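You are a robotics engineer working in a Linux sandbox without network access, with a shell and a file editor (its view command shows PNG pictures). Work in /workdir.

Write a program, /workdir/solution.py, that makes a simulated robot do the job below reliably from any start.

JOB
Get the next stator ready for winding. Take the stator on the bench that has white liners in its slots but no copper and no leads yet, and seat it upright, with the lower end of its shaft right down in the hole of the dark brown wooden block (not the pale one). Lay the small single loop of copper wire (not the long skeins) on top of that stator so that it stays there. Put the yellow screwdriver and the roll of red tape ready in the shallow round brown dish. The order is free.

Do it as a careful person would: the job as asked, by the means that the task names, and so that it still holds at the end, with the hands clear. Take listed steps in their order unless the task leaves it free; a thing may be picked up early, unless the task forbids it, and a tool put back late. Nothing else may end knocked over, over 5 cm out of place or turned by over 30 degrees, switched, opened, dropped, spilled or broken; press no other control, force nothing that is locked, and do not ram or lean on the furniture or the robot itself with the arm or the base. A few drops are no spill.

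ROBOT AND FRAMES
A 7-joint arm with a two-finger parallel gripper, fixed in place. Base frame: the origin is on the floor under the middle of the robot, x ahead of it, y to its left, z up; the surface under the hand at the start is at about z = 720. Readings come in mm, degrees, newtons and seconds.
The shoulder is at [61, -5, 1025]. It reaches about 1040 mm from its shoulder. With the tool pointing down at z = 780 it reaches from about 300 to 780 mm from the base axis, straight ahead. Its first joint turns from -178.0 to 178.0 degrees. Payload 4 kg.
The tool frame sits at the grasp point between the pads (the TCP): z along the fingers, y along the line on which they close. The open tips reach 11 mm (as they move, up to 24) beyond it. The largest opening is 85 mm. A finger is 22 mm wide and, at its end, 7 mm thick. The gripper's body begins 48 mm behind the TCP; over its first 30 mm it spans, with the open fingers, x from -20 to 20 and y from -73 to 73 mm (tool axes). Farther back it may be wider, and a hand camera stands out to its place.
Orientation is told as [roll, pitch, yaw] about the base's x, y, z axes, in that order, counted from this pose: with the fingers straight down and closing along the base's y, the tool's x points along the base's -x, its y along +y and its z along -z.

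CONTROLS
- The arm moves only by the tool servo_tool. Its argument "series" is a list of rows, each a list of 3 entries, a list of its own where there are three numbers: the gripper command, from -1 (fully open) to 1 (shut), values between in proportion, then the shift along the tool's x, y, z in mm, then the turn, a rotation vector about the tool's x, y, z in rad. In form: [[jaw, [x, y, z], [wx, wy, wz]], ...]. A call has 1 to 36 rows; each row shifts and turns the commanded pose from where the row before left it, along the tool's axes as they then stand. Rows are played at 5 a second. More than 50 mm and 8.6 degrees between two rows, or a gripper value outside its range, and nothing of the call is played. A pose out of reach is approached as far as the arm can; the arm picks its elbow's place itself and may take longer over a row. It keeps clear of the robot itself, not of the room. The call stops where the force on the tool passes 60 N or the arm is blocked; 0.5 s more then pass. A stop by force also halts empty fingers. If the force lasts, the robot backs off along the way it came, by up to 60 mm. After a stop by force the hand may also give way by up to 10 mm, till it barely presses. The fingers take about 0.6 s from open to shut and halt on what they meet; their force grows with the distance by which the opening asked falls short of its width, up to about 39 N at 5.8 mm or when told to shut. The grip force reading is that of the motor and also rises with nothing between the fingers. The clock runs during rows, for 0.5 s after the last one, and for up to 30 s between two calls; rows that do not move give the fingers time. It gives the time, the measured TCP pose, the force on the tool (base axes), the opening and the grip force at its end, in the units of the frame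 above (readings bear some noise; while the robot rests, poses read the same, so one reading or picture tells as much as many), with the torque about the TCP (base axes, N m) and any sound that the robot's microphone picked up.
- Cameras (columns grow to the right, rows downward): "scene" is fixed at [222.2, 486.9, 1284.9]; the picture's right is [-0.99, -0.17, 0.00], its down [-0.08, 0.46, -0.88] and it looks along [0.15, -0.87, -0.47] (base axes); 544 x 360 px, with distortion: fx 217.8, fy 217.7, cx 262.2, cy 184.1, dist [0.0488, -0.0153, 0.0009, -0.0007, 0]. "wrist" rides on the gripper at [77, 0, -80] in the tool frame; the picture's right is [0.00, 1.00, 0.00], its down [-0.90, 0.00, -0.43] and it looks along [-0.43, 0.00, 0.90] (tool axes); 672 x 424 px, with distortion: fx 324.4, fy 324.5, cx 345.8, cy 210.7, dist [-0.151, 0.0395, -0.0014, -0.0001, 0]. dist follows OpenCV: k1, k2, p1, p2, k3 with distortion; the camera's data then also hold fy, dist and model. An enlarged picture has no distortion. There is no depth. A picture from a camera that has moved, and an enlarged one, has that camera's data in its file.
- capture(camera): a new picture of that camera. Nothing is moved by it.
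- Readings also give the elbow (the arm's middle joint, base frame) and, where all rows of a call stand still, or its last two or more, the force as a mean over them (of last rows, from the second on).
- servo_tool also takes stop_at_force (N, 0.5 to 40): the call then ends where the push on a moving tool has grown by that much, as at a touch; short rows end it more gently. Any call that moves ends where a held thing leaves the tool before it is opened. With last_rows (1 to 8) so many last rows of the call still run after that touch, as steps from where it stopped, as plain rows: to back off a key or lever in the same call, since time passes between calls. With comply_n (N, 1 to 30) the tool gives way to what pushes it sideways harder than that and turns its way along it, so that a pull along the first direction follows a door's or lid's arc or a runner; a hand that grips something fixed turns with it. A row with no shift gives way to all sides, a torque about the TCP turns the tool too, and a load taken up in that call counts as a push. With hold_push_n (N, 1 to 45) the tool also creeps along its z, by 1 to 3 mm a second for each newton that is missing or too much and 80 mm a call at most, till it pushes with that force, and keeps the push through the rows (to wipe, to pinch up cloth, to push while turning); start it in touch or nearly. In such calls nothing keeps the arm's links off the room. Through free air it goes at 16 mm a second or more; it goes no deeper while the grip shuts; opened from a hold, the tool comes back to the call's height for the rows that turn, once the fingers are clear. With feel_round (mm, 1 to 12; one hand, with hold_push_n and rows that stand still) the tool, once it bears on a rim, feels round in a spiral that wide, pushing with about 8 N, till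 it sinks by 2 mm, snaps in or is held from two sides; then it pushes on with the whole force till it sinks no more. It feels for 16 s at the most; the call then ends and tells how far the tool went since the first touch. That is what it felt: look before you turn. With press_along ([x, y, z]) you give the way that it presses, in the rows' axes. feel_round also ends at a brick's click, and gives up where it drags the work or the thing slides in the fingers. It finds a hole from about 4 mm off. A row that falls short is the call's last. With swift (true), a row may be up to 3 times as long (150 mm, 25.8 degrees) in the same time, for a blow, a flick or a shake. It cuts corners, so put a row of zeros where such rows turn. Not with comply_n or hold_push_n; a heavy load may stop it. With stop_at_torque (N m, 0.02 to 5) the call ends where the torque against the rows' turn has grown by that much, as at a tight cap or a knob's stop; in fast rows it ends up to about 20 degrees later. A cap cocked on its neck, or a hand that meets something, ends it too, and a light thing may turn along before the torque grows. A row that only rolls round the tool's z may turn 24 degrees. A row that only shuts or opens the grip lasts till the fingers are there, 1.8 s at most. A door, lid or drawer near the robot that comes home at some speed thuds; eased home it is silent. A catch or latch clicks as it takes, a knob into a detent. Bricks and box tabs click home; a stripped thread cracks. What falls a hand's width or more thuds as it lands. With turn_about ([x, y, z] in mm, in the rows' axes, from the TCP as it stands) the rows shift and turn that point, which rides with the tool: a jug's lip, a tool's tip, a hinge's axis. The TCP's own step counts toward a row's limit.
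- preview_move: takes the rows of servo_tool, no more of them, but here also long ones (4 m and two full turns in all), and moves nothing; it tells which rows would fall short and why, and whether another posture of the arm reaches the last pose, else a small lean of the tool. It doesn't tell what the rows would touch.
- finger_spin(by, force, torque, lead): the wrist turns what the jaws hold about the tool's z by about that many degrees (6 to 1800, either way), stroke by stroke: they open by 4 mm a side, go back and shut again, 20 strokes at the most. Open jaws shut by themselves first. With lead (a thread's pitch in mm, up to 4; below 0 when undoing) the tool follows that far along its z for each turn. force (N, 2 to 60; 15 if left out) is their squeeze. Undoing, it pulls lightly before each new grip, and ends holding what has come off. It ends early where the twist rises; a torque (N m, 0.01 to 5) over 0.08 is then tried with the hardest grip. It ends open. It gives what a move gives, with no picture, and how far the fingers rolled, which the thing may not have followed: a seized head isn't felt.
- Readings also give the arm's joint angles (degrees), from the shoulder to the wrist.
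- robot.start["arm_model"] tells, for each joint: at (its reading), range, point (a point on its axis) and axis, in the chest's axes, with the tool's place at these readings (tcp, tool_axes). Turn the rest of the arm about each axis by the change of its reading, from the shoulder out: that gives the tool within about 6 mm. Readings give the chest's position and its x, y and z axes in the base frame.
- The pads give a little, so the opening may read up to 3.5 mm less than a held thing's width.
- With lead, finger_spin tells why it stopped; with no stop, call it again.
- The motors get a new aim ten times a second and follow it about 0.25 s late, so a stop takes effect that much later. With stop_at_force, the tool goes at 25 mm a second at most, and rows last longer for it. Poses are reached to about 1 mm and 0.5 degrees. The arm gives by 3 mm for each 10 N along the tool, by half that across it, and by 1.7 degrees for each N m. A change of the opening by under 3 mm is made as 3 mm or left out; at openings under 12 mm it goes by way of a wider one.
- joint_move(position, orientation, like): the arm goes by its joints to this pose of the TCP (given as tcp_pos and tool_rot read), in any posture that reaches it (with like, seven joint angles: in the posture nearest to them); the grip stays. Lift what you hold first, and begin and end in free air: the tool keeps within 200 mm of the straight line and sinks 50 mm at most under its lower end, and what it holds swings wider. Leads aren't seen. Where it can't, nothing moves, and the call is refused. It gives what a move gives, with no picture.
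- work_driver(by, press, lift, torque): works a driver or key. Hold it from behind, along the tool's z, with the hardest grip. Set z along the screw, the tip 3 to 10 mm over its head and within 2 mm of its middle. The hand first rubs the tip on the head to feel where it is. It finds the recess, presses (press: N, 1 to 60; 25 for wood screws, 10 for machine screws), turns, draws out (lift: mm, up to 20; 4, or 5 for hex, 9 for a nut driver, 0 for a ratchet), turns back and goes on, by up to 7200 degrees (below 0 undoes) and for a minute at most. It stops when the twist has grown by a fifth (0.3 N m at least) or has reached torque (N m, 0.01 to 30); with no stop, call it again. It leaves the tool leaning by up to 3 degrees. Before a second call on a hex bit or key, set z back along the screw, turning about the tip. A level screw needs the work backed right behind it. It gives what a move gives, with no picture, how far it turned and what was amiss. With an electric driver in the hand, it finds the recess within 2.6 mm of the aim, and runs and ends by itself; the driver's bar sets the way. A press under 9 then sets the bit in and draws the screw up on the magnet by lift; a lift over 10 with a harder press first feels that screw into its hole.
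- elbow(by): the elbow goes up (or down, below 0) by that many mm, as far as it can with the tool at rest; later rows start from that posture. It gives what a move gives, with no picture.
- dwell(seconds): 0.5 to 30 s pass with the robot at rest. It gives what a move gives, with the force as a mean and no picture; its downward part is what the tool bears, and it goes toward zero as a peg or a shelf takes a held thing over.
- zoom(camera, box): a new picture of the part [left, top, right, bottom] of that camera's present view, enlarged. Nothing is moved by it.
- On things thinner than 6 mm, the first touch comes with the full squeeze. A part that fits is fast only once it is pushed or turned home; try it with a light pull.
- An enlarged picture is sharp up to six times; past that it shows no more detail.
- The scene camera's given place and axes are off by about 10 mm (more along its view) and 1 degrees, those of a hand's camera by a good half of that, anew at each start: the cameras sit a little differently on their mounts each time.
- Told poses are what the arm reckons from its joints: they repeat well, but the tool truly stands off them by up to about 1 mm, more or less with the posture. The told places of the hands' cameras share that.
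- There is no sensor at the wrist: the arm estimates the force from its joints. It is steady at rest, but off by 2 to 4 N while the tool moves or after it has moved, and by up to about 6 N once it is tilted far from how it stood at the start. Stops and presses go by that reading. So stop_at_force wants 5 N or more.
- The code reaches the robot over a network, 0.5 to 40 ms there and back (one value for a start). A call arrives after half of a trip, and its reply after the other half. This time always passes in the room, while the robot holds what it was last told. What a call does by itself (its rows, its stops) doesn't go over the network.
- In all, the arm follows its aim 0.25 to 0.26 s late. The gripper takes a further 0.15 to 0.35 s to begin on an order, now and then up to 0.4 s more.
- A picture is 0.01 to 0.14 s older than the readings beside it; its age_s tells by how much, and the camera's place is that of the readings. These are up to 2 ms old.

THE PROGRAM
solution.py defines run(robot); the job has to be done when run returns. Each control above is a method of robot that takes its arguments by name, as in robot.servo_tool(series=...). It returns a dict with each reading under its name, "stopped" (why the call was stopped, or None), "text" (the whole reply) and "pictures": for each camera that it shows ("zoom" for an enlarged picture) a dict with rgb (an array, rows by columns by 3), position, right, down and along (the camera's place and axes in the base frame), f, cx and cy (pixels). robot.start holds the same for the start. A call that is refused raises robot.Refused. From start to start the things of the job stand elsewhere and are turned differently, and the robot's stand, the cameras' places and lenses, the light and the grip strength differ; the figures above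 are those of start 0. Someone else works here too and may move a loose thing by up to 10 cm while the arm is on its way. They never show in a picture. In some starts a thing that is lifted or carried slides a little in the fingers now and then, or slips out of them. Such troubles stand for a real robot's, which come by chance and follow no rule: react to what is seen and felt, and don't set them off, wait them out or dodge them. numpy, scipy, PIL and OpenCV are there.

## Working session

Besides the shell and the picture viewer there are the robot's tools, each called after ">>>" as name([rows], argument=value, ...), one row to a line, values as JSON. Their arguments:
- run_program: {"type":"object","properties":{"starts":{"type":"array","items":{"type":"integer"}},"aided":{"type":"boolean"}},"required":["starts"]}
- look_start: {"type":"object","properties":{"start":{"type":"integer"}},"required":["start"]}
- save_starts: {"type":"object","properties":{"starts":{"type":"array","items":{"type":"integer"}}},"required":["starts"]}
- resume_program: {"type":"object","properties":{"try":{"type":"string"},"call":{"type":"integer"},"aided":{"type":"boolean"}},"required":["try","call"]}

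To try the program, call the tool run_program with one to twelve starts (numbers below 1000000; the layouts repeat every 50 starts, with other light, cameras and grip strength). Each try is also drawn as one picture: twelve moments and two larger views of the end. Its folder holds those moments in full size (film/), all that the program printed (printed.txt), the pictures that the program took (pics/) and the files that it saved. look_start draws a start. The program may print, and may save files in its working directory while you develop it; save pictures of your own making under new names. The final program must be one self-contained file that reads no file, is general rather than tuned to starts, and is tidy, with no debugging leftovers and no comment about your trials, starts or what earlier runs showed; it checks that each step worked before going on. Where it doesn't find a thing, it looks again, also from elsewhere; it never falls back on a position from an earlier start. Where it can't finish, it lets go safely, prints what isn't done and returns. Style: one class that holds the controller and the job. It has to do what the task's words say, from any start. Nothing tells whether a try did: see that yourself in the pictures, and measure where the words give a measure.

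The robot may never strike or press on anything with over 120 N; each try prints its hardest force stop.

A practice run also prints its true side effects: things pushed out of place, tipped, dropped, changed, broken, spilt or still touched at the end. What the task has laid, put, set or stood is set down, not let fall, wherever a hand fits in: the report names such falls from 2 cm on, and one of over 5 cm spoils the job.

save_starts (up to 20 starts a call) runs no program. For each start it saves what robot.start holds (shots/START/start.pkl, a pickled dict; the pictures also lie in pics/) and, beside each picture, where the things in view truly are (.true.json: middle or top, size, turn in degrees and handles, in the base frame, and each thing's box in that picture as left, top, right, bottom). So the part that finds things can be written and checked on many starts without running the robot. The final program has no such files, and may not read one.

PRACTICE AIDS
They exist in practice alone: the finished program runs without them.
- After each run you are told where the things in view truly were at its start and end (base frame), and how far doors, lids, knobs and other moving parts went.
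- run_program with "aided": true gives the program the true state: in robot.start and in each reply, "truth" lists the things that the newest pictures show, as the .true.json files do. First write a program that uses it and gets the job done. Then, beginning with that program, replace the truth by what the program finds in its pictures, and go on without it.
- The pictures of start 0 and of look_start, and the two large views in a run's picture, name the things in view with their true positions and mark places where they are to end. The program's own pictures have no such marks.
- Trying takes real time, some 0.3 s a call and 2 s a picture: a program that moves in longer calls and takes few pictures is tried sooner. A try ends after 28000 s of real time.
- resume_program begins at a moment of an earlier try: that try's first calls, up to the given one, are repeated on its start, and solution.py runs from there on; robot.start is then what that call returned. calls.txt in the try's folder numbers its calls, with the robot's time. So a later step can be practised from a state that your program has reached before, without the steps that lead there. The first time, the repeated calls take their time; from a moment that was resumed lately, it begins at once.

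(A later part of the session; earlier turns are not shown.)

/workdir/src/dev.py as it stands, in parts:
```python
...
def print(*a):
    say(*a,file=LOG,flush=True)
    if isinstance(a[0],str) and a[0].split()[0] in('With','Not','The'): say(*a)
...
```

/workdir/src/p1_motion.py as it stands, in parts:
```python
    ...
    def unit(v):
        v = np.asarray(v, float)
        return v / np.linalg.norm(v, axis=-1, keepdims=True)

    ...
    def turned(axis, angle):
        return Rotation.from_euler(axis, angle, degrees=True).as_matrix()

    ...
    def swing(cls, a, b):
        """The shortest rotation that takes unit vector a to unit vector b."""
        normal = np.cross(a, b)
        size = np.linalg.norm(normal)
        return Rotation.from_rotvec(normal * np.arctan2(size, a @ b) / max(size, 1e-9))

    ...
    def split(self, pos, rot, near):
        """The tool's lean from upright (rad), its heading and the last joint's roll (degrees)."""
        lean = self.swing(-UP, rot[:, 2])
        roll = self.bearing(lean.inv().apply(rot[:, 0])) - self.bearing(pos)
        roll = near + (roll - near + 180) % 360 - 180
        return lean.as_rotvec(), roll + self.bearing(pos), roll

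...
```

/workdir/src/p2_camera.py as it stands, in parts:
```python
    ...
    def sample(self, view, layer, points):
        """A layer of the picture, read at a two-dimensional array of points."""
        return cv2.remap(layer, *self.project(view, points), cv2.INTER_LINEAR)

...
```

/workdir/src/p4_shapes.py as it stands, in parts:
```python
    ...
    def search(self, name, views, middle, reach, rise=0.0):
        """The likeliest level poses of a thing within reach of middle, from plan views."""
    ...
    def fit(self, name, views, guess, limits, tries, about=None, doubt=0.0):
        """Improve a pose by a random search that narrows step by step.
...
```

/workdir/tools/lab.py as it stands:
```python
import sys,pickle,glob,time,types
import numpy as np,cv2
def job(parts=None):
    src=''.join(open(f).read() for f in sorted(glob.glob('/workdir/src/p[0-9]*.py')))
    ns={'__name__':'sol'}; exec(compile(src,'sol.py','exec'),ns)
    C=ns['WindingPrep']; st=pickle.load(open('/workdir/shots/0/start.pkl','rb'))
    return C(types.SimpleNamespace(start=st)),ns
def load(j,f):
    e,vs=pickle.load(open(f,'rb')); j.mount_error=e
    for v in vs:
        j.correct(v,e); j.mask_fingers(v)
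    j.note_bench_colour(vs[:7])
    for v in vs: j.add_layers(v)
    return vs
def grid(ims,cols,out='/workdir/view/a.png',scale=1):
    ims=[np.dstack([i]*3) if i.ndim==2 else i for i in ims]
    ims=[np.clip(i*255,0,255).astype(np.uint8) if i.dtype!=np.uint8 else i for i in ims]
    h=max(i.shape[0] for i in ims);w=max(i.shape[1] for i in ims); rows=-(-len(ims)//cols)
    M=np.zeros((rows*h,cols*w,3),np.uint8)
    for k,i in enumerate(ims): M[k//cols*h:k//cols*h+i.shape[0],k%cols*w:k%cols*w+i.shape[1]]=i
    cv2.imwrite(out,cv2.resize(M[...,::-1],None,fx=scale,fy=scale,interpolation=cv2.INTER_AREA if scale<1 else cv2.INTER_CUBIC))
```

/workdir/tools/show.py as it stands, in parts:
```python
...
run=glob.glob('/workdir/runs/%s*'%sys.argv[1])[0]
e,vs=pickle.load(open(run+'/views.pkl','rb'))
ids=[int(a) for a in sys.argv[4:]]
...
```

```bash
cd /workdir; tools/sm 015 | sed 's/ p0\.[0-9]*//g'; grep -a "half-wound\|spool \[" runs/015*/log.txt; tools/lg 015_start13 38 85 | sed 's/ q \[[^]]*\]//' | cut -c1-130
```

```text
== 015_start10
H tape m [1.9 1.4 -1.4] t [0.2 -1.2 1.9] e0.74;L 2.9;H screwdriver m [-0.2 0.9 2.1] t [-0.3 -4.5 0.2] e0.46;L -1.6;H stator m [1.1 1.2 1.9] t [-0.5 1.2 0.3] e0.44;NOTE block False;NOTE block False;H stator m [-0.2 -0.2 0] t [0.3 -0.1 0.1] e0.44;NOTE block False;NOTE block False;H stator m [-0 0.1 0] t [0 0 -0] e0.45;NOTE block False;NOTE block False;H stator m [0.1 -0.1 -0.1] t [0 0.1 0] e0.44;NOTE block False;NOTE block False;H stator m [0.2 -0 0.1] t [-0 0 0] e0.44;NOTE block False;NOTE block False;With the stator: the block was not seen to lie still.;C stator False ;H stator m [4.9 1 7.4] t [-7.2 11.1 5.7] e0.50;NOTE block False;H stator m [-0.1 0.2 -0.1] t [-0 0.2 -0.1] e0.50;NOTE block False;H stator m [0.2 -0.3 0.3] t [-0.1 0.1 0] e0.50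;H stator m [-0.2 0.2 -0.4] t [0 0 -0.1] e0.35;L 0.9;H loop m [2.7 0.8 -1.7] t [-1.3 0.4 -0.8] e0.56;H loop m [-0.3 0.3 0.2] t [0.2 -1.5 -0.9] e0.50;L -0.2;C loop True [10.1 12.1 22.2 3.7 10.5 19.4];C loop True [7.9 11.7 19.2 1.9 3.5 23.3];The job is done.;
== 015_start11
H tape m [0.6 0.8 -0.6] t [0.3 -0.5 0.4] e0.74;NOTE dish False;NOTE dish False;H tape m [1.7 0.6 -1.6] t [1.1 0.6 1.9] e0.73;L 4.1;H screwdriver m [1.1 1.3 0.1] t [-1.5 1.5 -0.5] e0.33;L -0.3;H stator m [-0.4 0.6 -0.1] t [-0.2 -0.7 -0.1] e0.47;H stator m [0.2 0.1 0.1] t [0.1 0 -0.2] e0.34;L 1.9;H loop m [1.8 0.5 0.3] t [0.5 -0.8 -1.1] e0.57;H loop m [-0.1 0.1 -0.5] t [-0.2 0.9 0.2] e0.60;L 1.1;C loop True [12.1 10.2 22.5 10.4 3.1 22.5];C loop True [9.8 9.9 18.3 7.4 0.7 26];The job is done.;
== 015_start12
H tape m [1.9 0.2 -1.2] t [-2 -1.2 -2] e0.73;NOTE dish False;NOTE dish False;H tape m [0.9 -0.1 -1.3] t [-0.7 0.1 -1.6] e0.74;L 2.5;H screwdriver m [1.3 0.7 0.7] t [-0.5 -6.5 -0.2] e0.43;L 2.6;H stator m [0.8 0.5 1.1] t [-0.3 -0.2 -0] e0.48;H stator m [0 0.1 0.1] t [0.1 0 0.1] e0.34;L 1.0;H loop m [2.2 1.6 -1.5] t [-0.7 3 1] e0.59;H loop m [0.3 -0.3 -1] t [0.1 1.2 -1.9] e0.65;L 0.9;C loop True [15.7 16.9 19.6 2.7 11.3 27.2];C loop True [13.4 14.6 19.9 1.4 6.9 26.9];The job is done.;
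== 015_start13
H tape m [1 -0.7 -1.6] t [-0.1 0.1 -0.1] e0.73;L 3.9; #41 servo t=89 [672.5 -131.7 777.9] [0 -0 -158] op 0.0 F [-0.1 0.6 -1.4] stopped in row 4: the held thing lef;With the screwdriver: stopped in row 4: the held thing left the tool; the commanded pose is now the measured o;NOTE screwdriver False;C screwdriver False ; #60 servo t=118 [554.9 -118.8 813] [3 -1 146] op 0.0 F [1.1 -0.5 0.2] stopped in row 9: the held thing left t;With the screwdriver: stopped in row 9: the held thing left the tool; the commanded pose is now the measured o;NOTE screwdriver False;C screwdriver False ;H screwdriver m [1.5 -0 2.4] t [-1.9 -10.7 0.3] e0.42;L 0.1;H stator m [1.8 -0.7 5] t [-0.1 5 0.8] e0.48;NOTE block False;NOTE block False;H stator m [0 -0.1 0.4] t [-0.2 0.2 0.2] e0.49;H stator m [-0 0.1 -0.1] t [0.2 0.1 -0.1] e0.33;L 1.4;H loop m [2.7 0.4 -0.7] t [-0.4 1.2 -0.4] e0.54;H loop m [-0.4 -0.5 -1.1] t [-0.6 2.1 -0.2] e0.56;NOTE stator False;H loop m [1 0.1 -0.8] t [-1.9 2.1 0.5] e0.53;NOTE stator False;H loop m [0.4 -0.3 -0.3] t [-0.5 0.2 -0] e0.51;L 1.0;C loop True [11.4 9.5 13.3 10.8 7 18.4];C loop True [10.3 9.2 12.4 10.6 2.7 18.8];The job is done.;
== 015_start6
H tape m [1.2 -0.5 -1.2] t [-0.2 -0.6 0] e0.73;L 3.9;H screwdriver m [-1.9 -0.2 5] t [-1 -8.6 0.8] e0.35;L -2.0;NOTE screwdriver False;H stator m [1.4 -0.4 1.3] t [-0.4 0.2 0] e0.43;H stator m [0.1 0.1 0.1] t [0.2 0.2 -0.3] e0.31;L 1.5;H loop m [0.9 0.9 0.7] t [-2 0.1 -0.5] e0.59;H loop m [0.1 -0.7 -0.2] t [0.3 0.3 -0.3] e0.49;NOTE stator False;H loop m [0.6 0.1 -1.6] t [-1.3 -0.1 -2.2] e0.55;L -0.8;C loop True [10.6 10.8 17.1 9.5 6.5 17.2];C loop True [10.4 11.4 14.5 8.4 1.4 16.3];The job is done.;
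== 015_start7
H tape m [1.3 0.5 -1.1] t [-0.4 -1.8 -0.4] e0.73;L 2.1;H screwdriver m [0.7 0.8 1.1] t [1.6 -5.4 0] e0.40;L 0.0;H stator m [1.5 0.6 4.7] t [-0.4 6.5 0.1] e0.50;H stator m [-0.3 0.3 -0.2] t [0 0.2 -0.1] e0.37;L 0.8;H loop m [1.5 0.6 0.3] t [-0.2 1.1 -0.7] e0.52;H loop m [-0.8 -0.1 -1] t [-0.5 -1.7 -0.7] e0.60;L -1.7;C loop True [11.8 13.8 24.1 4.7 11.2 24.1];C loop True [8.5 12.4 23.1 2.3 2.7 24.1];The job is done.;
== 015_start8
H tape m [2.2 0.1 -2.2] t [-1.5 -2 -1.6] e0.73;L 2.5;H screwdriver m [-0.1 -0.3 2] t [0.7 -6.2 -0.2] e0.45;L -0.9;H stator m [0.8 1.2 3.6] t [-0.7 5.4 0] e0.50;H stator m [-0.2 -0.2 0.4] t [0 0.4 -0] e0.37;L 1.1;H loop m [1.3 0.7 0.6] t [-0.5 -0.3 0.2] e0.50;H loop m [0.5 -0.1 -0] t [-0.4 -1.7 -1.6] e0.59;L 0.4;C loop True [13.5 12.6 25.3 8.1 1.2 22.3];C loop True [12.5 13.3 21.8 6.7 0.8 24];The job is done.;
== 015_start9
H tape m [0.9 0.2 -0] t [1.3 -1.5 0.2] e0.69;L 4.3;H screwdriver m [0.1 0.8 2.7] t [0.2 -6.4 -0] e0.57;L -0.7;H stator m [0.8 0.1 1.4] t [-2.4 0.8 1.6] e0.48;H stator m [-0.2 0.2 0.1] t [-0.2 -0 -0.1] e0.36;L 1.5;H loop m [1.6 0.4 -0.9] t [-1.6 1.8 0.8] e0.59;H loop m [0.6 -0.3 -0.6] t [-0.1 -1.5 -0.7] e0.56;L -0.7;C loop True [16 13.4 25.5 2.9 10.3 28.5];C loop True [9.6 9 21.8 0.7 3.6 28.1];The job is done.;
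runs/015_start7/log.txt:      truth half-wound stator [817.0, -65.0, 778.0] -82.0 24
 #38 servo t=84 [671.3 -131.2 788.5] [0 0 -158] op 44.4 F [0.2 0.3 2.2] 
 #39 servo t=86 [671.8 -131.2 747.8] [0 -0 -158] op 44.4 F [0.1 -1.2 0.7] 
 #40 servo t=88 [672.2 -131.7 747.8] [0 -0 -158] op 18.4 F [1.1 -1.8 0.8] 
 #41 servo t=89 [672.5 -131.7 777.9] [0 -0 -158] op 0.0 F [-0.1 0.6 -1.4] stopped in row 4: the held thing left the tool; the comm
With the screwdriver: stopped in row 4: the held thing left the tool; the commanded pose is now the measured one.
 #42 dwell t=91 [672.5 -131.7 777.9] [0 -0 -158] op 0.0 F [-0.1 0.5 -1.3] 
 #43 servo t=92 [672.5 -131.7 777.9] [0 -0 -158] op 38.8 F [-0.1 0.5 -1.4] 
 #44 servo t=94 [672.1 -131.8 848.2] [0 -0 -158] op 38.8 F [0.6 0.2 -0.5] 
 #45 servo t=95 [672.8 -131.1 848.1] [0 -0 -158] op 85.2 F [0.3 0.1 -0.4] 
 #46 servo t=98 [314.2 -84.7 927.9] [0 15 -160] op 85.2 F [-0.7 0.8 0.1] 
 truth taped screwdriver [716.0, -138.0, 729.0] 18.0 91
 #47 LOOK 11 overlook
NOTE dish (([321.4, -83.1, 760]), 'yaw 0 tilt 0.0 p0.75 e0.80')
NOTE screwdriver False
 #48 servo t=101 [314.3 -84.9 928] [0 15 -160] op 85.2 F [-0.8 0.7 -0.5] 
 #49 servo t=103 [666.7 -132.8 897.8] [-0 16 -160] op 85.2 F [0.5 0.8 0.7] 
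 #50 LOOK 12 overlook
NOTE screwdriver (([681.4, -149.4, 730]), 'yaw 19 tilt 0.0 p0.78 e0.55')
CONFIRM screwdriver False 
 #51 servo t=105 [666.2 -132.8 898.3] [0 16 -160] op 85.2 F [0.8 0.6 1.1] 
 #52 servo t=107 [681.6 -148.6 813.2] [0 0 -161] op 85.2 F [0.5 0 -0.2] 
 #53 LOOK 13 hover
NOTE screwdriver (([681.2, -149.5, 730]), 'yaw 19 tilt 0.0 p0.73 e0.63')
 #54 servo t=109 [681.7 -149.2 813.8] [0 0 -161] op 44.0 F [0.3 0.3 0.1] 
 #55 servo t=110 [681.1 -149.2 788.4] [-0 0 -161] op 44.0 F [-0.7 -0.2 0.5] 
 #56 servo t=113 [680.7 -149.6 747.2] [0 0 -161] op 44.0 F [0.5 -0.4 0.7] 
 #57 servo t=114 [680.8 -149.6 747.3] [0 0 -161] op 18.4 F [0.5 -0.3 0.7] 
 #58 servo t=115 [680.8 -149.5 778.5] [0 0 -161] op 18.4 F [-0.3 0.5 -0.5] 
 #59 servo t=116 [680.6 -149.8 801.9] [0 0 -161] op 18.4 F [0.1 0.4 -0.2] 
 #60 servo t=118 [554.9 -118.8 813] [3 -1 146] op 0.0 F [1.1 -0.5 0.2] stopped in row 9: the held thing left the tool; the command
With the screwdriver: stopped in row 9: the held thing left the tool; the commanded pose is now the measured one.
 #61 dwell t=120 [554.9 -118.8 813] [3 -1 146] op 0.0 F [1.3 0 0.4] 
 #62 servo t=121 [554.9 -118.8 813] [3 -1 146] op 38.8 F [1.3 -0.1 0.4] 
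 #63 servo t=123 [556.7 -116.8 883.4] [3 -1 146] op 38.8 F [0.5 0.3 -0.6] 
 #64 servo t=124 [556.7 -116.8 883.2] [3 -1 146] op 85.2 F [0.4 0.2 -0.6] 
 #65 servo t=126 [318.3 -77.8 928.2] [0 16 120] op 85.2 F [0.4 -0.3 0.9] 
 truth taped screwdriver [614.0, -140.0, 729.0] -18.0 150
 #66 LOOK 14 overlook
NOTE dish (([319.7, -83 , 760]), 'yaw 0 tilt 0.0 p0.73 e0.79')
NOTE screwdriver False
 #67 servo t=129 [319 -77.7 928.2] [0 16 120] op 85.2 F [0.5 -0.3 0.8] 
 #68 servo t=131 [551.3 -113.6 898.4] [0 15 120] op 85.2 F [0.1 -0.3 1.2] 
 #69 LOOK 15 overlook
NOTE screwdriver (([581.3, -128.6, 730]), 'yaw -19 tilt 0.0 p0.90 e0.80')
CONFIRM screwdriver False 
 #70 servo t=133 [551 -113.7 898.6] [0 16 120] op 85.2 F [0.2 -0.3 1.2] 
 #71 servo t=135 [581.8 -128.8 813.7] [-0 0 161] op 85.2 F [-0.1 0.2 1.6] 
 #72 LOOK 16 hover
NOTE screwdriver (([579.4, -128.4, 730]), 'yaw -19 tilt 0.0 p0.63 e0.70')
 #73 servo t=138 [581.7 -128.7 813.4] [-0 0 161] op 44.0 F [-0.1 0.1 1.6] 
 #74 servo t=139 [578.9 -128 787.5] [0 0 162] op 44.0 F [0.8 0.1 1.3] 
 #75 servo t=141 [580.2 -128.7 748.3] [0 0 162] op 44.0 F [1.2 0.6 1.6] 
 #76 servo t=143 [580.3 -128.8 748.5] [0 0 162] op 18.4 F [1.1 0.6 1.6] 
 #77 servo t=144 [579.8 -128.7 779.1] [0 0 162] op 18.4 F [0.1 -1.3 -1.4] 
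 #78 servo t=145 [580.2 -129.1 802.6] [0 0 162] op 18.4 F [0.5 0.7 -1.2] 
 #79 servo t=149 [316.8 -59.4 838.4] [1 8 45] op 18.4 F [0.7 -0.6 0.1] 
 #80 servo t=150 [316.2 -60.8 835.9] [0 8 45] op 18.4 F [1.6 0.4 0.1] 
 truth taped screwdriver [289.0, -88.0, 822.0] -135.0 149
 #81 LOOK 17 hover
HOLD screwdriver [0.5 -0 20.9] moved [1.5 -0 2.4] turned [-1.9 -10.7 0.3] e0.42 p0.74
NOTE dish (([321.3, -82.1, 760]), 'yaw 0 tilt 0.0 p0.59 e0.72')
 #82 servo t=153 [328.7 -56.8 792.9] [-2 19 30] op 18.4 F [0.1 -0.1 -0.4] 
 #83 servo t=156 [327.6 -57.9 767.8] [-2 19 30] op 18.4 F [-0.5 1.4 0.8] stopped in row 11: the force on the tool changed by as mu
LOWER 0.1
 #84 servo t=157 [327.6 -57.9 767.8] [-2 19 30] op 32.8 F [-0.1 1.8 0.5] 
 #85 servo t=159 [327.7 -57.2 828.4] [-2 19 30] op 32.8 F [0.3 -0.7 -0.8] 
```

```bash
cd /workdir; for s in 10 11 12 13 6; do echo $s $(grep -a -B4 "False" runs/015_start$s/log.txt | grep -a LOOK | awk '{print $3,$4}'); done; cat > /tmp/s.py <<'E'
import sys; sys.path.insert(0,'tools')
from lab import *
ims=[]
for a in sys.argv[3:]:
    r,k=a.split(':'); e,vs=pickle.load(open(glob.glob('runs/'+r)[0]+'/views.pkl','rb')); im=vs[int(k)].rgb.copy(); cv2.putText(im,a+' '+vs[int(k)].label,(5,20),0,0.7,(255,255,0),2); ims.append(im)
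grid(ims,int(sys.argv[1]),scale=float(sys.argv[2]))
E
cp /tmp/s.py tools/pick.py; tools/lg 015_start7 52 75 | cut -c1-130
```

```text
10 15 hover 16 find_while_carrying 18 hover 19 find_while_carrying 21 hover 22 find_while_carrying 24 hover 25 find_while_carrying 27 hover 28 find_while_carrying 30 overlook 33 hover 35 hover
11 8 hover 9 find_while_carrying
12 8 hover 9 find_while_carrying
13 11 overlook 12 overlook 14 overlook 15 overlook 21 hover 22 find_while_carrying 29 hover 31 hover
6 12 overlook 21 hover
 #52 servo t=115 [855.7 37.8 918.3] [-0 30 180] op 85.2 F [-0.4 2 0.7] q [-9 58 -35 52 42 49 -24] 
 #53 LOOK 13 overlook
NOTE stator (([905.3, 37.3, 759.8]), 'yaw -1 tilt 18.7 p0.81 e0.62')
 #54 servo t=118 [855.4 37.7 918.3] [-0 30 180] op 50.4 F [-0.5 2.1 0.7] q [-9 58 -35 52 42 49 -24] 
 #55 servo t=120 [869.1 17.8 880.4] [-22 43 159] op 50.4 F [0.9 2.3 0.2] q [-14 56 -24 73 45 10 -46] 
 #56 LOOK 14 hover
NOTE stator (([905.5, 37.6, 759.6]), 'yaw -2 tilt 18.5 p0.75 e0.59')
 #57 servo t=122 [869.2 17.9 880.1] [-22 42 159] op 50.4 F [0.8 2.3 0.2] q [-14 56 -24 73 45 10 -46] 
 #58 servo t=123 [883 20.3 830.2] [-21 43 159] op 50.4 F [0 2 0.4] q [-10 60 -18 71 45 6 -48] 
 #59 servo t=126 [912.9 24 803.1] [-21 43 158] op 50.4 F [-0.7 0.3 -0.3] q [-10 67 -21 62 45 9 -46] 
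 #60 servo t=127 [913.2 24.4 803.8] [-22 43 158] op 14.0 F [0.3 2.4 0.8] q [-10 66 -20 62 45 8 -46] 
 #61 servo t=128 [893.2 25.5 805.4] [-22 43 158] op 14.0 F [2.7 3.2 -4.4] q [-8 63 -15 68 44 4 -49] 
 #62 servo t=130 [873 26.8 806] [-21 43 159] op 14.0 F [1.7 2 -8.1] q [-6 60 -11 74 42 0 -51] 
 #63 servo t=131 [851.7 30.2 806.8] [-21 42 159] op 14.0 F [0.7 1.9 -12.6] q [-4 58 -6 79 40 -4 -52] 
 #64 servo t=133 [833.7 37.5 814.3] [-21 43 159] op 14.0 F [0.9 1.4 -13.2] q [-1 55 -2 84 37 -7 -52] 
 #65 servo t=134 [815.6 43.3 816.7] [-21 43 159] op 14.0 F [0.5 1.6 -11.8] q [3 53 2 88 38 -10 -55] 
 #66 servo t=136 [797.4 52.5 819.2] [-21 42 158] op 14.0 F [1 1.6 -12.1] q [5 52 5 92 35 -13 -55] 
 #67 servo t=137 [781.6 64.4 820.5] [-21 42 158] op 14.0 F [1.2 2.8 -12.4] q [8 50 8 96 32 -15 -54] 
 #68 servo t=139 [763 73.1 822.1] [-21 42 158] op 14.0 F [1.5 2.4 -11.9] q [12 49 11 100 29 -18 -53] 
 #69 servo t=141 [743.1 76.1 824.1] [-21 42 158] op 14.0 F [1.6 2.1 -11.1] q [14 48 13 104 27 -20 -52] 
 #70 servo t=142 [743.5 77.1 839.2] [-21 43 158] op 14.0 F [0.2 1.6 -11.7] q [13 46 12 104 28 -18 -52] 
 #71 servo t=143 [742.9 77 862.6] [-21 43 158] op 14.0 F [1 2.2 -11.6] q [11 43 9 103 30 -15 -52] 
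 #72 servo t=148 [547.6 -11.4 871.4] [0 55 -95] op 14.0 F [3.3 0 -11.9] q [-64 94 -97 86 44 72 68] 
 truth lined stator [548.0, -9.0, 841.0] 9.0 6
 truth half-wound stator [817.0, -65.0, 778.0] -82.0 24
 #73 LOOK 15 hover
HOLD stator [-37.5 0.6 30.6] moved [1.5 0.6 4.7] turned [-0.4 6.5 0.1] e0.50 p0.87
NOTE block (([430.5, 79.6, 765]), 'yaw -0 tilt 0.0 p0.66 e0.63')
 #74 servo t=152 [429.8 80.7 866.4] [-0 49 -95] op 14.0 F [3.4 0.7 -12.3] q [-68 86 -93 118 53 53 46] 
 truth lined stator [430.0, 79.0, 836.0] 10.0 0
 #75 LOOK 16 seat_stator
HOLD stator [-37.8 0.9 30.4] moved [-0.3 0.3 -0.2] turned [0 0.2 -0.1] e0.37 p0.87
```

```bash
cd /workdir; python3 tools/pick.py 3 0.7 015_start10:15 015_start10:16 015_start10:17 015_start11:8 015_start11:9 015_start12:8 015_start13:21 015_start13:29 015_start6:12 015_start6:21 015_start7:14 015_start7:15
```

```text
(no output)
```

View /workdir/view/a.png

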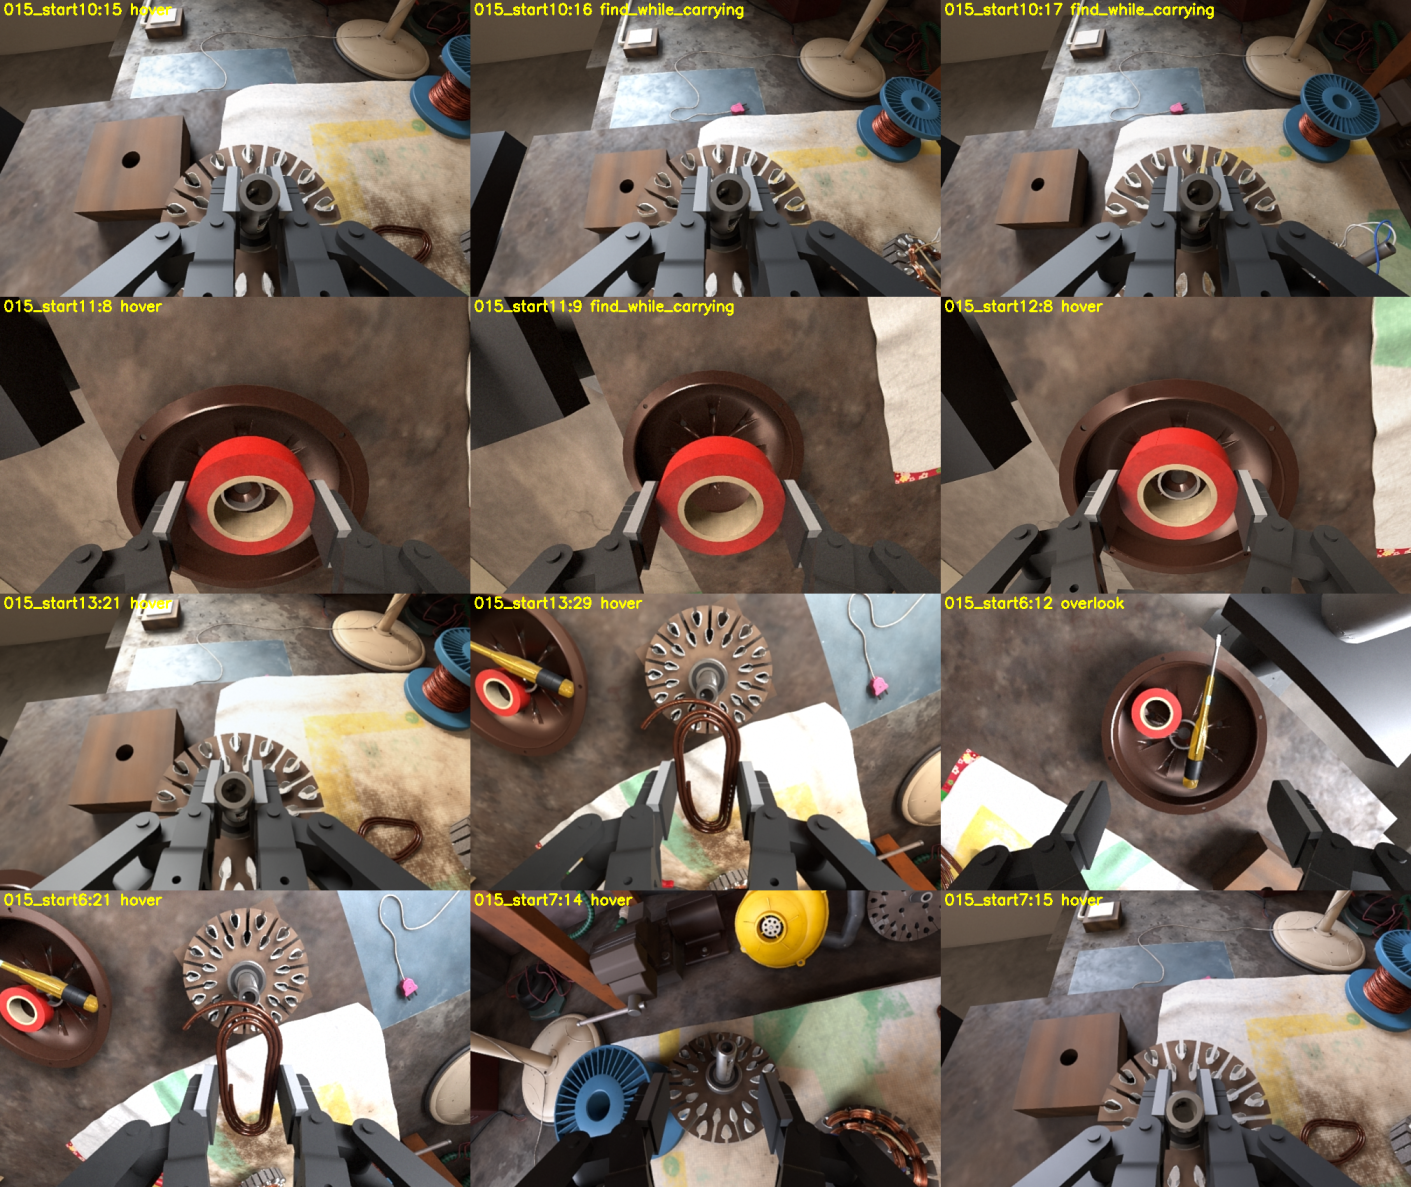

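```bash
cd /workdir; cat > tools/diag.py <<'E'
import sys,re; sys.path.insert(0,'/workdir/tools')
from lab import *
np.set_printoptions(precision=2,suppress=True,linewidth=170)
j,ns=job(); S=types.SimpleNamespace
TN={'tape':'insulating tape','screwdriver':'taped screwdriver','loop':'small copper coil','block':'dark varnishing stand','dish':'ceiling fan cover','stator':'lined stator'}
def cases(pattern,names):
    for r in sorted(glob.glob('/workdir/runs/'+pattern+'*')):
        pairs=[]; k=None; started=False
        for l in open(r+'/log.txt'):
            if l.startswith('CAL'): started=True
            m=re.search(r'LOOK (\d+)',l)
            if m: k=int(m[1])
            if l.startswith('NOTE') and started and l.split()[1] in names: pairs.append((k,l.split()[1]))
        if not pairs: continue
        vs=load(j,r+'/views.pkl')
        for k,n in pairs:
            v=vs[k]
            if TN[n] in v.truth: yield r.split('/')[-1],k,n,v
def true_pose(n,v):
    t=v.truth[TN[n]]; c=np.array(t['centre'],float); R=j.turned('z',t.get('yaw') or 0)
    if n=='stator':
        if t['tilt']>5:
            b=np.array(v.truth['stator bearing']['centre']); return S(place=c+[-3.4,6,-17],rot=j.swing(np.array([0,0,1.]),j.unit([0.18,-0.27,0.95])).as_matrix())
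        return S(place=c-[0,0,17.5],rot=np.eye(3))
    off={'tape':[0,0,10],'screwdriver':[-34,0,0 if c[2]<740 else -7],'loop':[0,0,1],'block':[0,0,23],'dish':[0,0,20]}[n]
    return S(place=c+R@off,rot=R)
def shares(n,v,f):
    out=[]
    for layer,shows,p in j.shapes[n].patches:
        a=j.sample(v,v.layers[layer],(f.place+p@f.rot.T)[None])[0]; s=(a[:,0]*a[:,1]).sum()/(a[:,1].sum()+.15*len(a)); out.append('%s%s%.2f'%(layer[:3],'+' if shows else '-',s if shows else 1-s))
    return ' '.join(out)
if __name__=='__main__':
    P={}
    for r,k,n,v in cases(sys.argv[1],sys.argv[2].split(',')):
        g=true_pose(n,v); sh=j.shapes[n]; j.held=None
        lim=np.r_[5,5,5*(n not in('dish','block')),np.array(sh.tilt)*0.7,0,max(sh.spin,180*(n=='loop'))]
        f=j.fit(n,[v],g,lim,2000); P.setdefault(n,[]).append((f.patches,f.edges))
        if f.patches<float(sys.argv[3]) or f.edges<float(sys.argv[4]): print(r[1:],k,v.label[:5],v.held and v.held.name,n,'p%.2f e%.2f'%(f.patches,f.edges),shares(n,v,f))
    for n,a in P.items(): print(n,len(a),'p',np.percentile(np.array(a)[:,0],[0,5,25,50]),'e',np.percentile(np.array(a)[:,1],[0,5,25,50]))
E
python3 tools/diag.py '01[45]' block,dish,stator,screwdriver,tape,loop 0.6 0.45
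```

```text
14_start0 8 overl None tape p0.00 e0.00 tap+0.00 tap+0.00 tap+0.00 tap+0.00 tap-1.00 tap-1.00
14_start0 11 hover tape dish p0.53 e0.63 bro+0.65 bro+0.61 bro-0.90 bro+0.22
14_start0 14 hover screwdriver dish p0.56 e0.61 bro+0.47 bro+0.60 bro-1.00 bro+0.34
14_start0 15 overl None screwdriver p0.84 e0.43 amb+0.65 bla+0.82 amb+0.80 amb-1.00 amb-1.00
14_start0 20 overl None stator p0.66 e0.44 spe+0.76 spe+0.47 spe+0.48 spe+0.71 cop-1.00
14_start2 8 hover tape dish p0.57 e0.72 bro+0.73 bro+0.65 bro-0.99 bro+0.23
14_start3 8 hover tape dish p0.56 e0.73 bro+0.47 bro+0.78 bro-0.92 bro+0.29
14_start3 12 overl None screwdriver p0.57 e0.40 amb+0.21 bla+0.62 amb+0.44 amb-1.00 amb-1.00
14_start3 17 hover stator block p0.13 e0.18 woo+0.01 rud+0.71 dar+0.32
14_start3 18 find_ stator block p0.00 e0.05 woo+0.00 rud+0.00 dar+0.00
14_start3 19 find_ stator block p0.00 e0.02 woo+0.00 rud+0.62 dar+0.00
14_start3 20 find_ stator block p0.00 e0.29 woo+0.00 rud+0.74 dar+0.58
14_start4 8 hover tape dish p0.54 e0.70 bro+0.54 bro+0.77 bro-0.89 bro+0.23
14_start4 17 overl None stator p0.56 e0.51 spe+0.68 spe+0.24 spe+0.49 spe+0.69 cop-1.00
14_start4 20 hover loop stator p0.55 e0.55 spe+0.51 spe+0.24 spe+0.55 spe+0.73 cop-0.96
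14_start5 8 hover tape dish p0.59 e0.76 bro+0.66 bro+0.79 bro-0.97 bro+0.23
14_start5 20 hover loop stator p0.57 e0.54 spe+0.59 spe+0.31 spe+0.52 spe+0.64 cop-0.99
14_start6 8 hover tape dish p0.57 e0.77 bro+0.73 bro+0.78 bro-0.99 bro+0.19
14_start6 11 hover screwdriver dish p0.59 e0.71 bro+0.63 bro+0.49 bro-1.00 bro+0.40
14_start6 15 hover stator block p0.55 e0.60 woo+0.22 rud+0.87 dar+0.87
14_start6 17 hover stator block p0.00 e0.05 woo+0.00 rud+0.64 dar+0.00
14_start6 18 find_ stator block p0.00 e0.00 woo+0.00 rud+0.00 dar+0.00
14_start6 19 find_ stator block p0.00 e0.03 woo+0.00 rud+0.00 dar+0.00
14_start6 20 find_ stator block p0.15 e0.14 woo+0.02 rud+0.54 dar+0.27
14_start6 24 hover stator block p0.59 e0.62 woo+0.27 rud+0.87 dar+0.87
14_start6 26 hover stator block p0.20 e0.51 woo+0.01 rud+0.82 dar+0.87
14_start6 27 find_ stator block p0.00 e0.08 woo+0.00 rud+0.21 dar+0.00
14_start6 28 find_ stator block p0.16 e0.53 woo+0.01 rud+0.80 dar+0.87
14_start6 29 find_ stator block p0.01 e0.12 woo+0.00 rud+0.65 dar+0.03
14_start6 33 hover stator block p0.55 e0.61 woo+0.22 rud+0.87 dar+0.87
14_start6 38 hover loop stator p0.48 e0.49 spe+0.47 spe+0.19 spe+0.45 spe+0.67 cop-0.98
14_start6 40 hover loop stator p0.56 e0.49 spe+0.55 spe+0.26 spe+0.57 spe+0.68 cop-0.98
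15_start10 11 hover screwdriver dish p0.55 e0.63 bro+0.48 bro+0.53 bro-1.00 bro+0.35
15_start10 15 hover stator block p0.40 e0.60 woo+0.09 rud+0.87 dar+0.87
15_start10 16 find_ stator block p0.45 e0.57 woo+0.12 rud+0.85 dar+0.87
15_start10 17 find_ stator block p0.51 e0.68 woo+0.18 rud+0.87 dar+0.87
15_start10 18 hover stator block p0.41 e0.60 woo+0.09 rud+0.87 dar+0.87
15_start10 19 find_ stator block p0.47 e0.59 woo+0.14 rud+0.87 dar+0.87
15_start10 20 find_ stator block p0.53 e0.68 woo+0.19 rud+0.87 dar+0.87
15_start10 21 hover stator block p0.41 e0.60 woo+0.09 rud+0.87 dar+0.87
15_start10 22 find_ stator block p0.48 e0.57 woo+0.15 rud+0.87 dar+0.87
15_start10 23 find_ stator block p0.52 e0.68 woo+0.18 rud+0.87 dar+0.87
15_start10 24 hover stator block p0.42 e0.60 woo+0.10 rud+0.87 dar+0.87
15_start10 25 find_ stator block p0.48 e0.58 woo+0.15 rud+0.87 dar+0.87
15_start10 26 find_ stator block p0.52 e0.68 woo+0.19 rud+0.87 dar+0.87
15_start10 27 hover stator block p0.41 e0.60 woo+0.09 rud+0.87 dar+0.87
15_start10 28 find_ stator block p0.48 e0.58 woo+0.14 rud+0.87 dar+0.87
15_start10 29 find_ stator block p0.53 e0.68 woo+0.20 rud+0.87 dar+0.87
15_start10 33 hover stator block p0.42 e0.60 woo+0.10 rud+0.87 dar+0.87
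15_start10 34 find_ stator block p0.50 e0.58 woo+0.17 rud+0.87 dar+0.87
15_start10 35 hover stator block p0.49 e0.62 woo+0.16 rud+0.87 dar+0.87
15_start10 36 find_ stator block p0.56 e0.61 woo+0.23 rud+0.87 dar+0.87
15_start10 37 hover stator block p0.51 e0.63 woo+0.17 rud+0.87 dar+0.87
15_start10 42 hover loop stator p0.60 e0.49 spe+0.56 spe+0.41 spe+0.61 spe+0.60 cop-0.91
15_start11 8 hover tape dish p0.50 e0.78 bro+0.70 bro+0.78 bro-0.97 bro+0.11
15_start11 9 find_ tape dish p0.50 e0.51 bro+0.61 bro+0.26 bro-0.96 bro+0.40
15_start11 11 hover tape dish p0.55 e0.78 bro+0.65 bro+0.78 bro-0.97 bro+0.19
15_start11 14 hover screwdriver dish p0.60 e0.67 bro+0.67 bro+0.49 bro-1.00 bro+0.38
15_start12 8 hover tape dish p0.46 e0.77 bro+0.69 bro+0.80 bro-0.99 bro+0.08
15_start12 9 find_ tape dish p0.50 e0.49 bro+0.67 bro+0.25 bro-0.95 bro+0.41
15_start12 14 hover screwdriver dish p0.59 e0.64 bro+0.62 bro+0.51 bro-1.00 bro+0.37
15_start13 11 overl None screwdriver p0.00 e0.00 amb+0.00 bla+0.00 amb+0.00 amb-1.00 amb-1.00
15_start13 17 hover screwdriver dish p0.60 e0.73 bro+0.51 bro+0.75 bro-0.99 bro+0.33
15_start13 18 overl None screwdriver p0.58 e0.51 amb+0.19 bla+0.67 amb+0.52 amb-1.00 amb-1.00
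15_start13 21 hover stator block p0.47 e0.59 woo+0.14 rud+0.87 dar+0.87
15_start13 22 find_ stator block p0.48 e0.55 woo+0.15 rud+0.86 dar+0.87
15_start13 23 find_ stator block p0.55 e0.66 woo+0.22 rud+0.87 dar+0.87
15_start13 24 hover stator block p0.54 e0.60 woo+0.21 rud+0.87 dar+0.87
15_start13 29 hover loop stator p0.41 e0.50 spe+0.35 spe+0.17 spe+0.32 spe+0.67 cop-0.97
15_start13 31 hover loop stator p0.48 e0.50 spe+0.41 spe+0.21 spe+0.47 spe+0.66 cop-0.94
15_start13 33 hover loop stator p0.50 e0.51 spe+0.42 spe+0.25 spe+0.47 spe+0.68 cop-0.96
15_start13 38 overl None stator p0.76 e0.44 spe+0.73 spe+0.78 spe+0.63 spe+0.81 cop-0.89
15_start6 12 overl None screwdriver p0.54 e0.44 amb+0.17 bla+0.52 amb+0.52 amb-1.00 amb-1.00
15_start6 13 overl None screwdriver p0.75 e0.29 amb+0.64 bla+0.64 amb+0.60 amb-1.00 amb-1.00
15_start6 16 hover stator block p0.55 e0.61 woo+0.22 rud+0.87 dar+0.87
15_start6 21 hover loop stator p0.44 e0.50 spe+0.37 spe+0.19 spe+0.33 spe+0.76 cop-0.96
15_start6 22 find_ loop stator p0.65 e0.44 spe+0.52 spe+0.51 spe+0.60 spe+0.73 cop-1.00
15_start6 23 hover loop stator p0.57 e0.47 spe+0.49 spe+0.32 spe+0.57 spe+0.75 cop-0.92
15_start6 24 overl None stator p0.75 e0.44 spe+0.67 spe+0.76 spe+0.71 spe+0.81 cop-0.82
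15_start6 26 overl None screwdriver p0.63 e0.41 amb+0.37 bla+0.55 amb+0.48 amb-1.00 amb-1.00
15_start7 8 hover tape dish p0.57 e0.76 bro+0.69 bro+0.77 bro-0.98 bro+0.20
15_start7 11 hover screwdriver dish p0.55 e0.64 bro+0.69 bro+0.39 bro-0.99 bro+0.35
15_start7 23 overl None screwdriver p0.67 e0.42 amb+0.36 bla+0.86 amb+0.44 amb-1.00 amb-1.00
15_start8 12 overl None screwdriver p0.64 e0.34 amb+0.37 bla+0.66 amb+0.45 amb-1.00 amb-1.00
15_start8 23 overl None screwdriver p0.67 e0.43 amb+0.51 bla+0.65 amb+0.40 amb-1.00 amb-1.00
15_start9 25 overl None stator p0.71 e0.45 spe+0.85 spe+0.69 spe+0.50 spe+0.72 cop-0.86
tape 40 p [0.   0.89 0.91 0.91] e [0.   0.75 0.78 0.8 ]
dish 81 p [0.46 0.53 0.61 0.68] e [0.49 0.57 0.67 0.73]
screwdriver 43 p [0.   0.57 0.71 0.78] e [0.   0.34 0.5  0.58]
stator 106 p [0.41 0.55 0.71 0.78] e [0.44 0.45 0.49 0.52]
block 51 p [0.   0.   0.41 0.49] e [0.   0.04 0.56 0.6 ]
loop 14 p [0.87 0.88 0.89 0.9 ] e [0.66 0.66 0.67 0.68]
```

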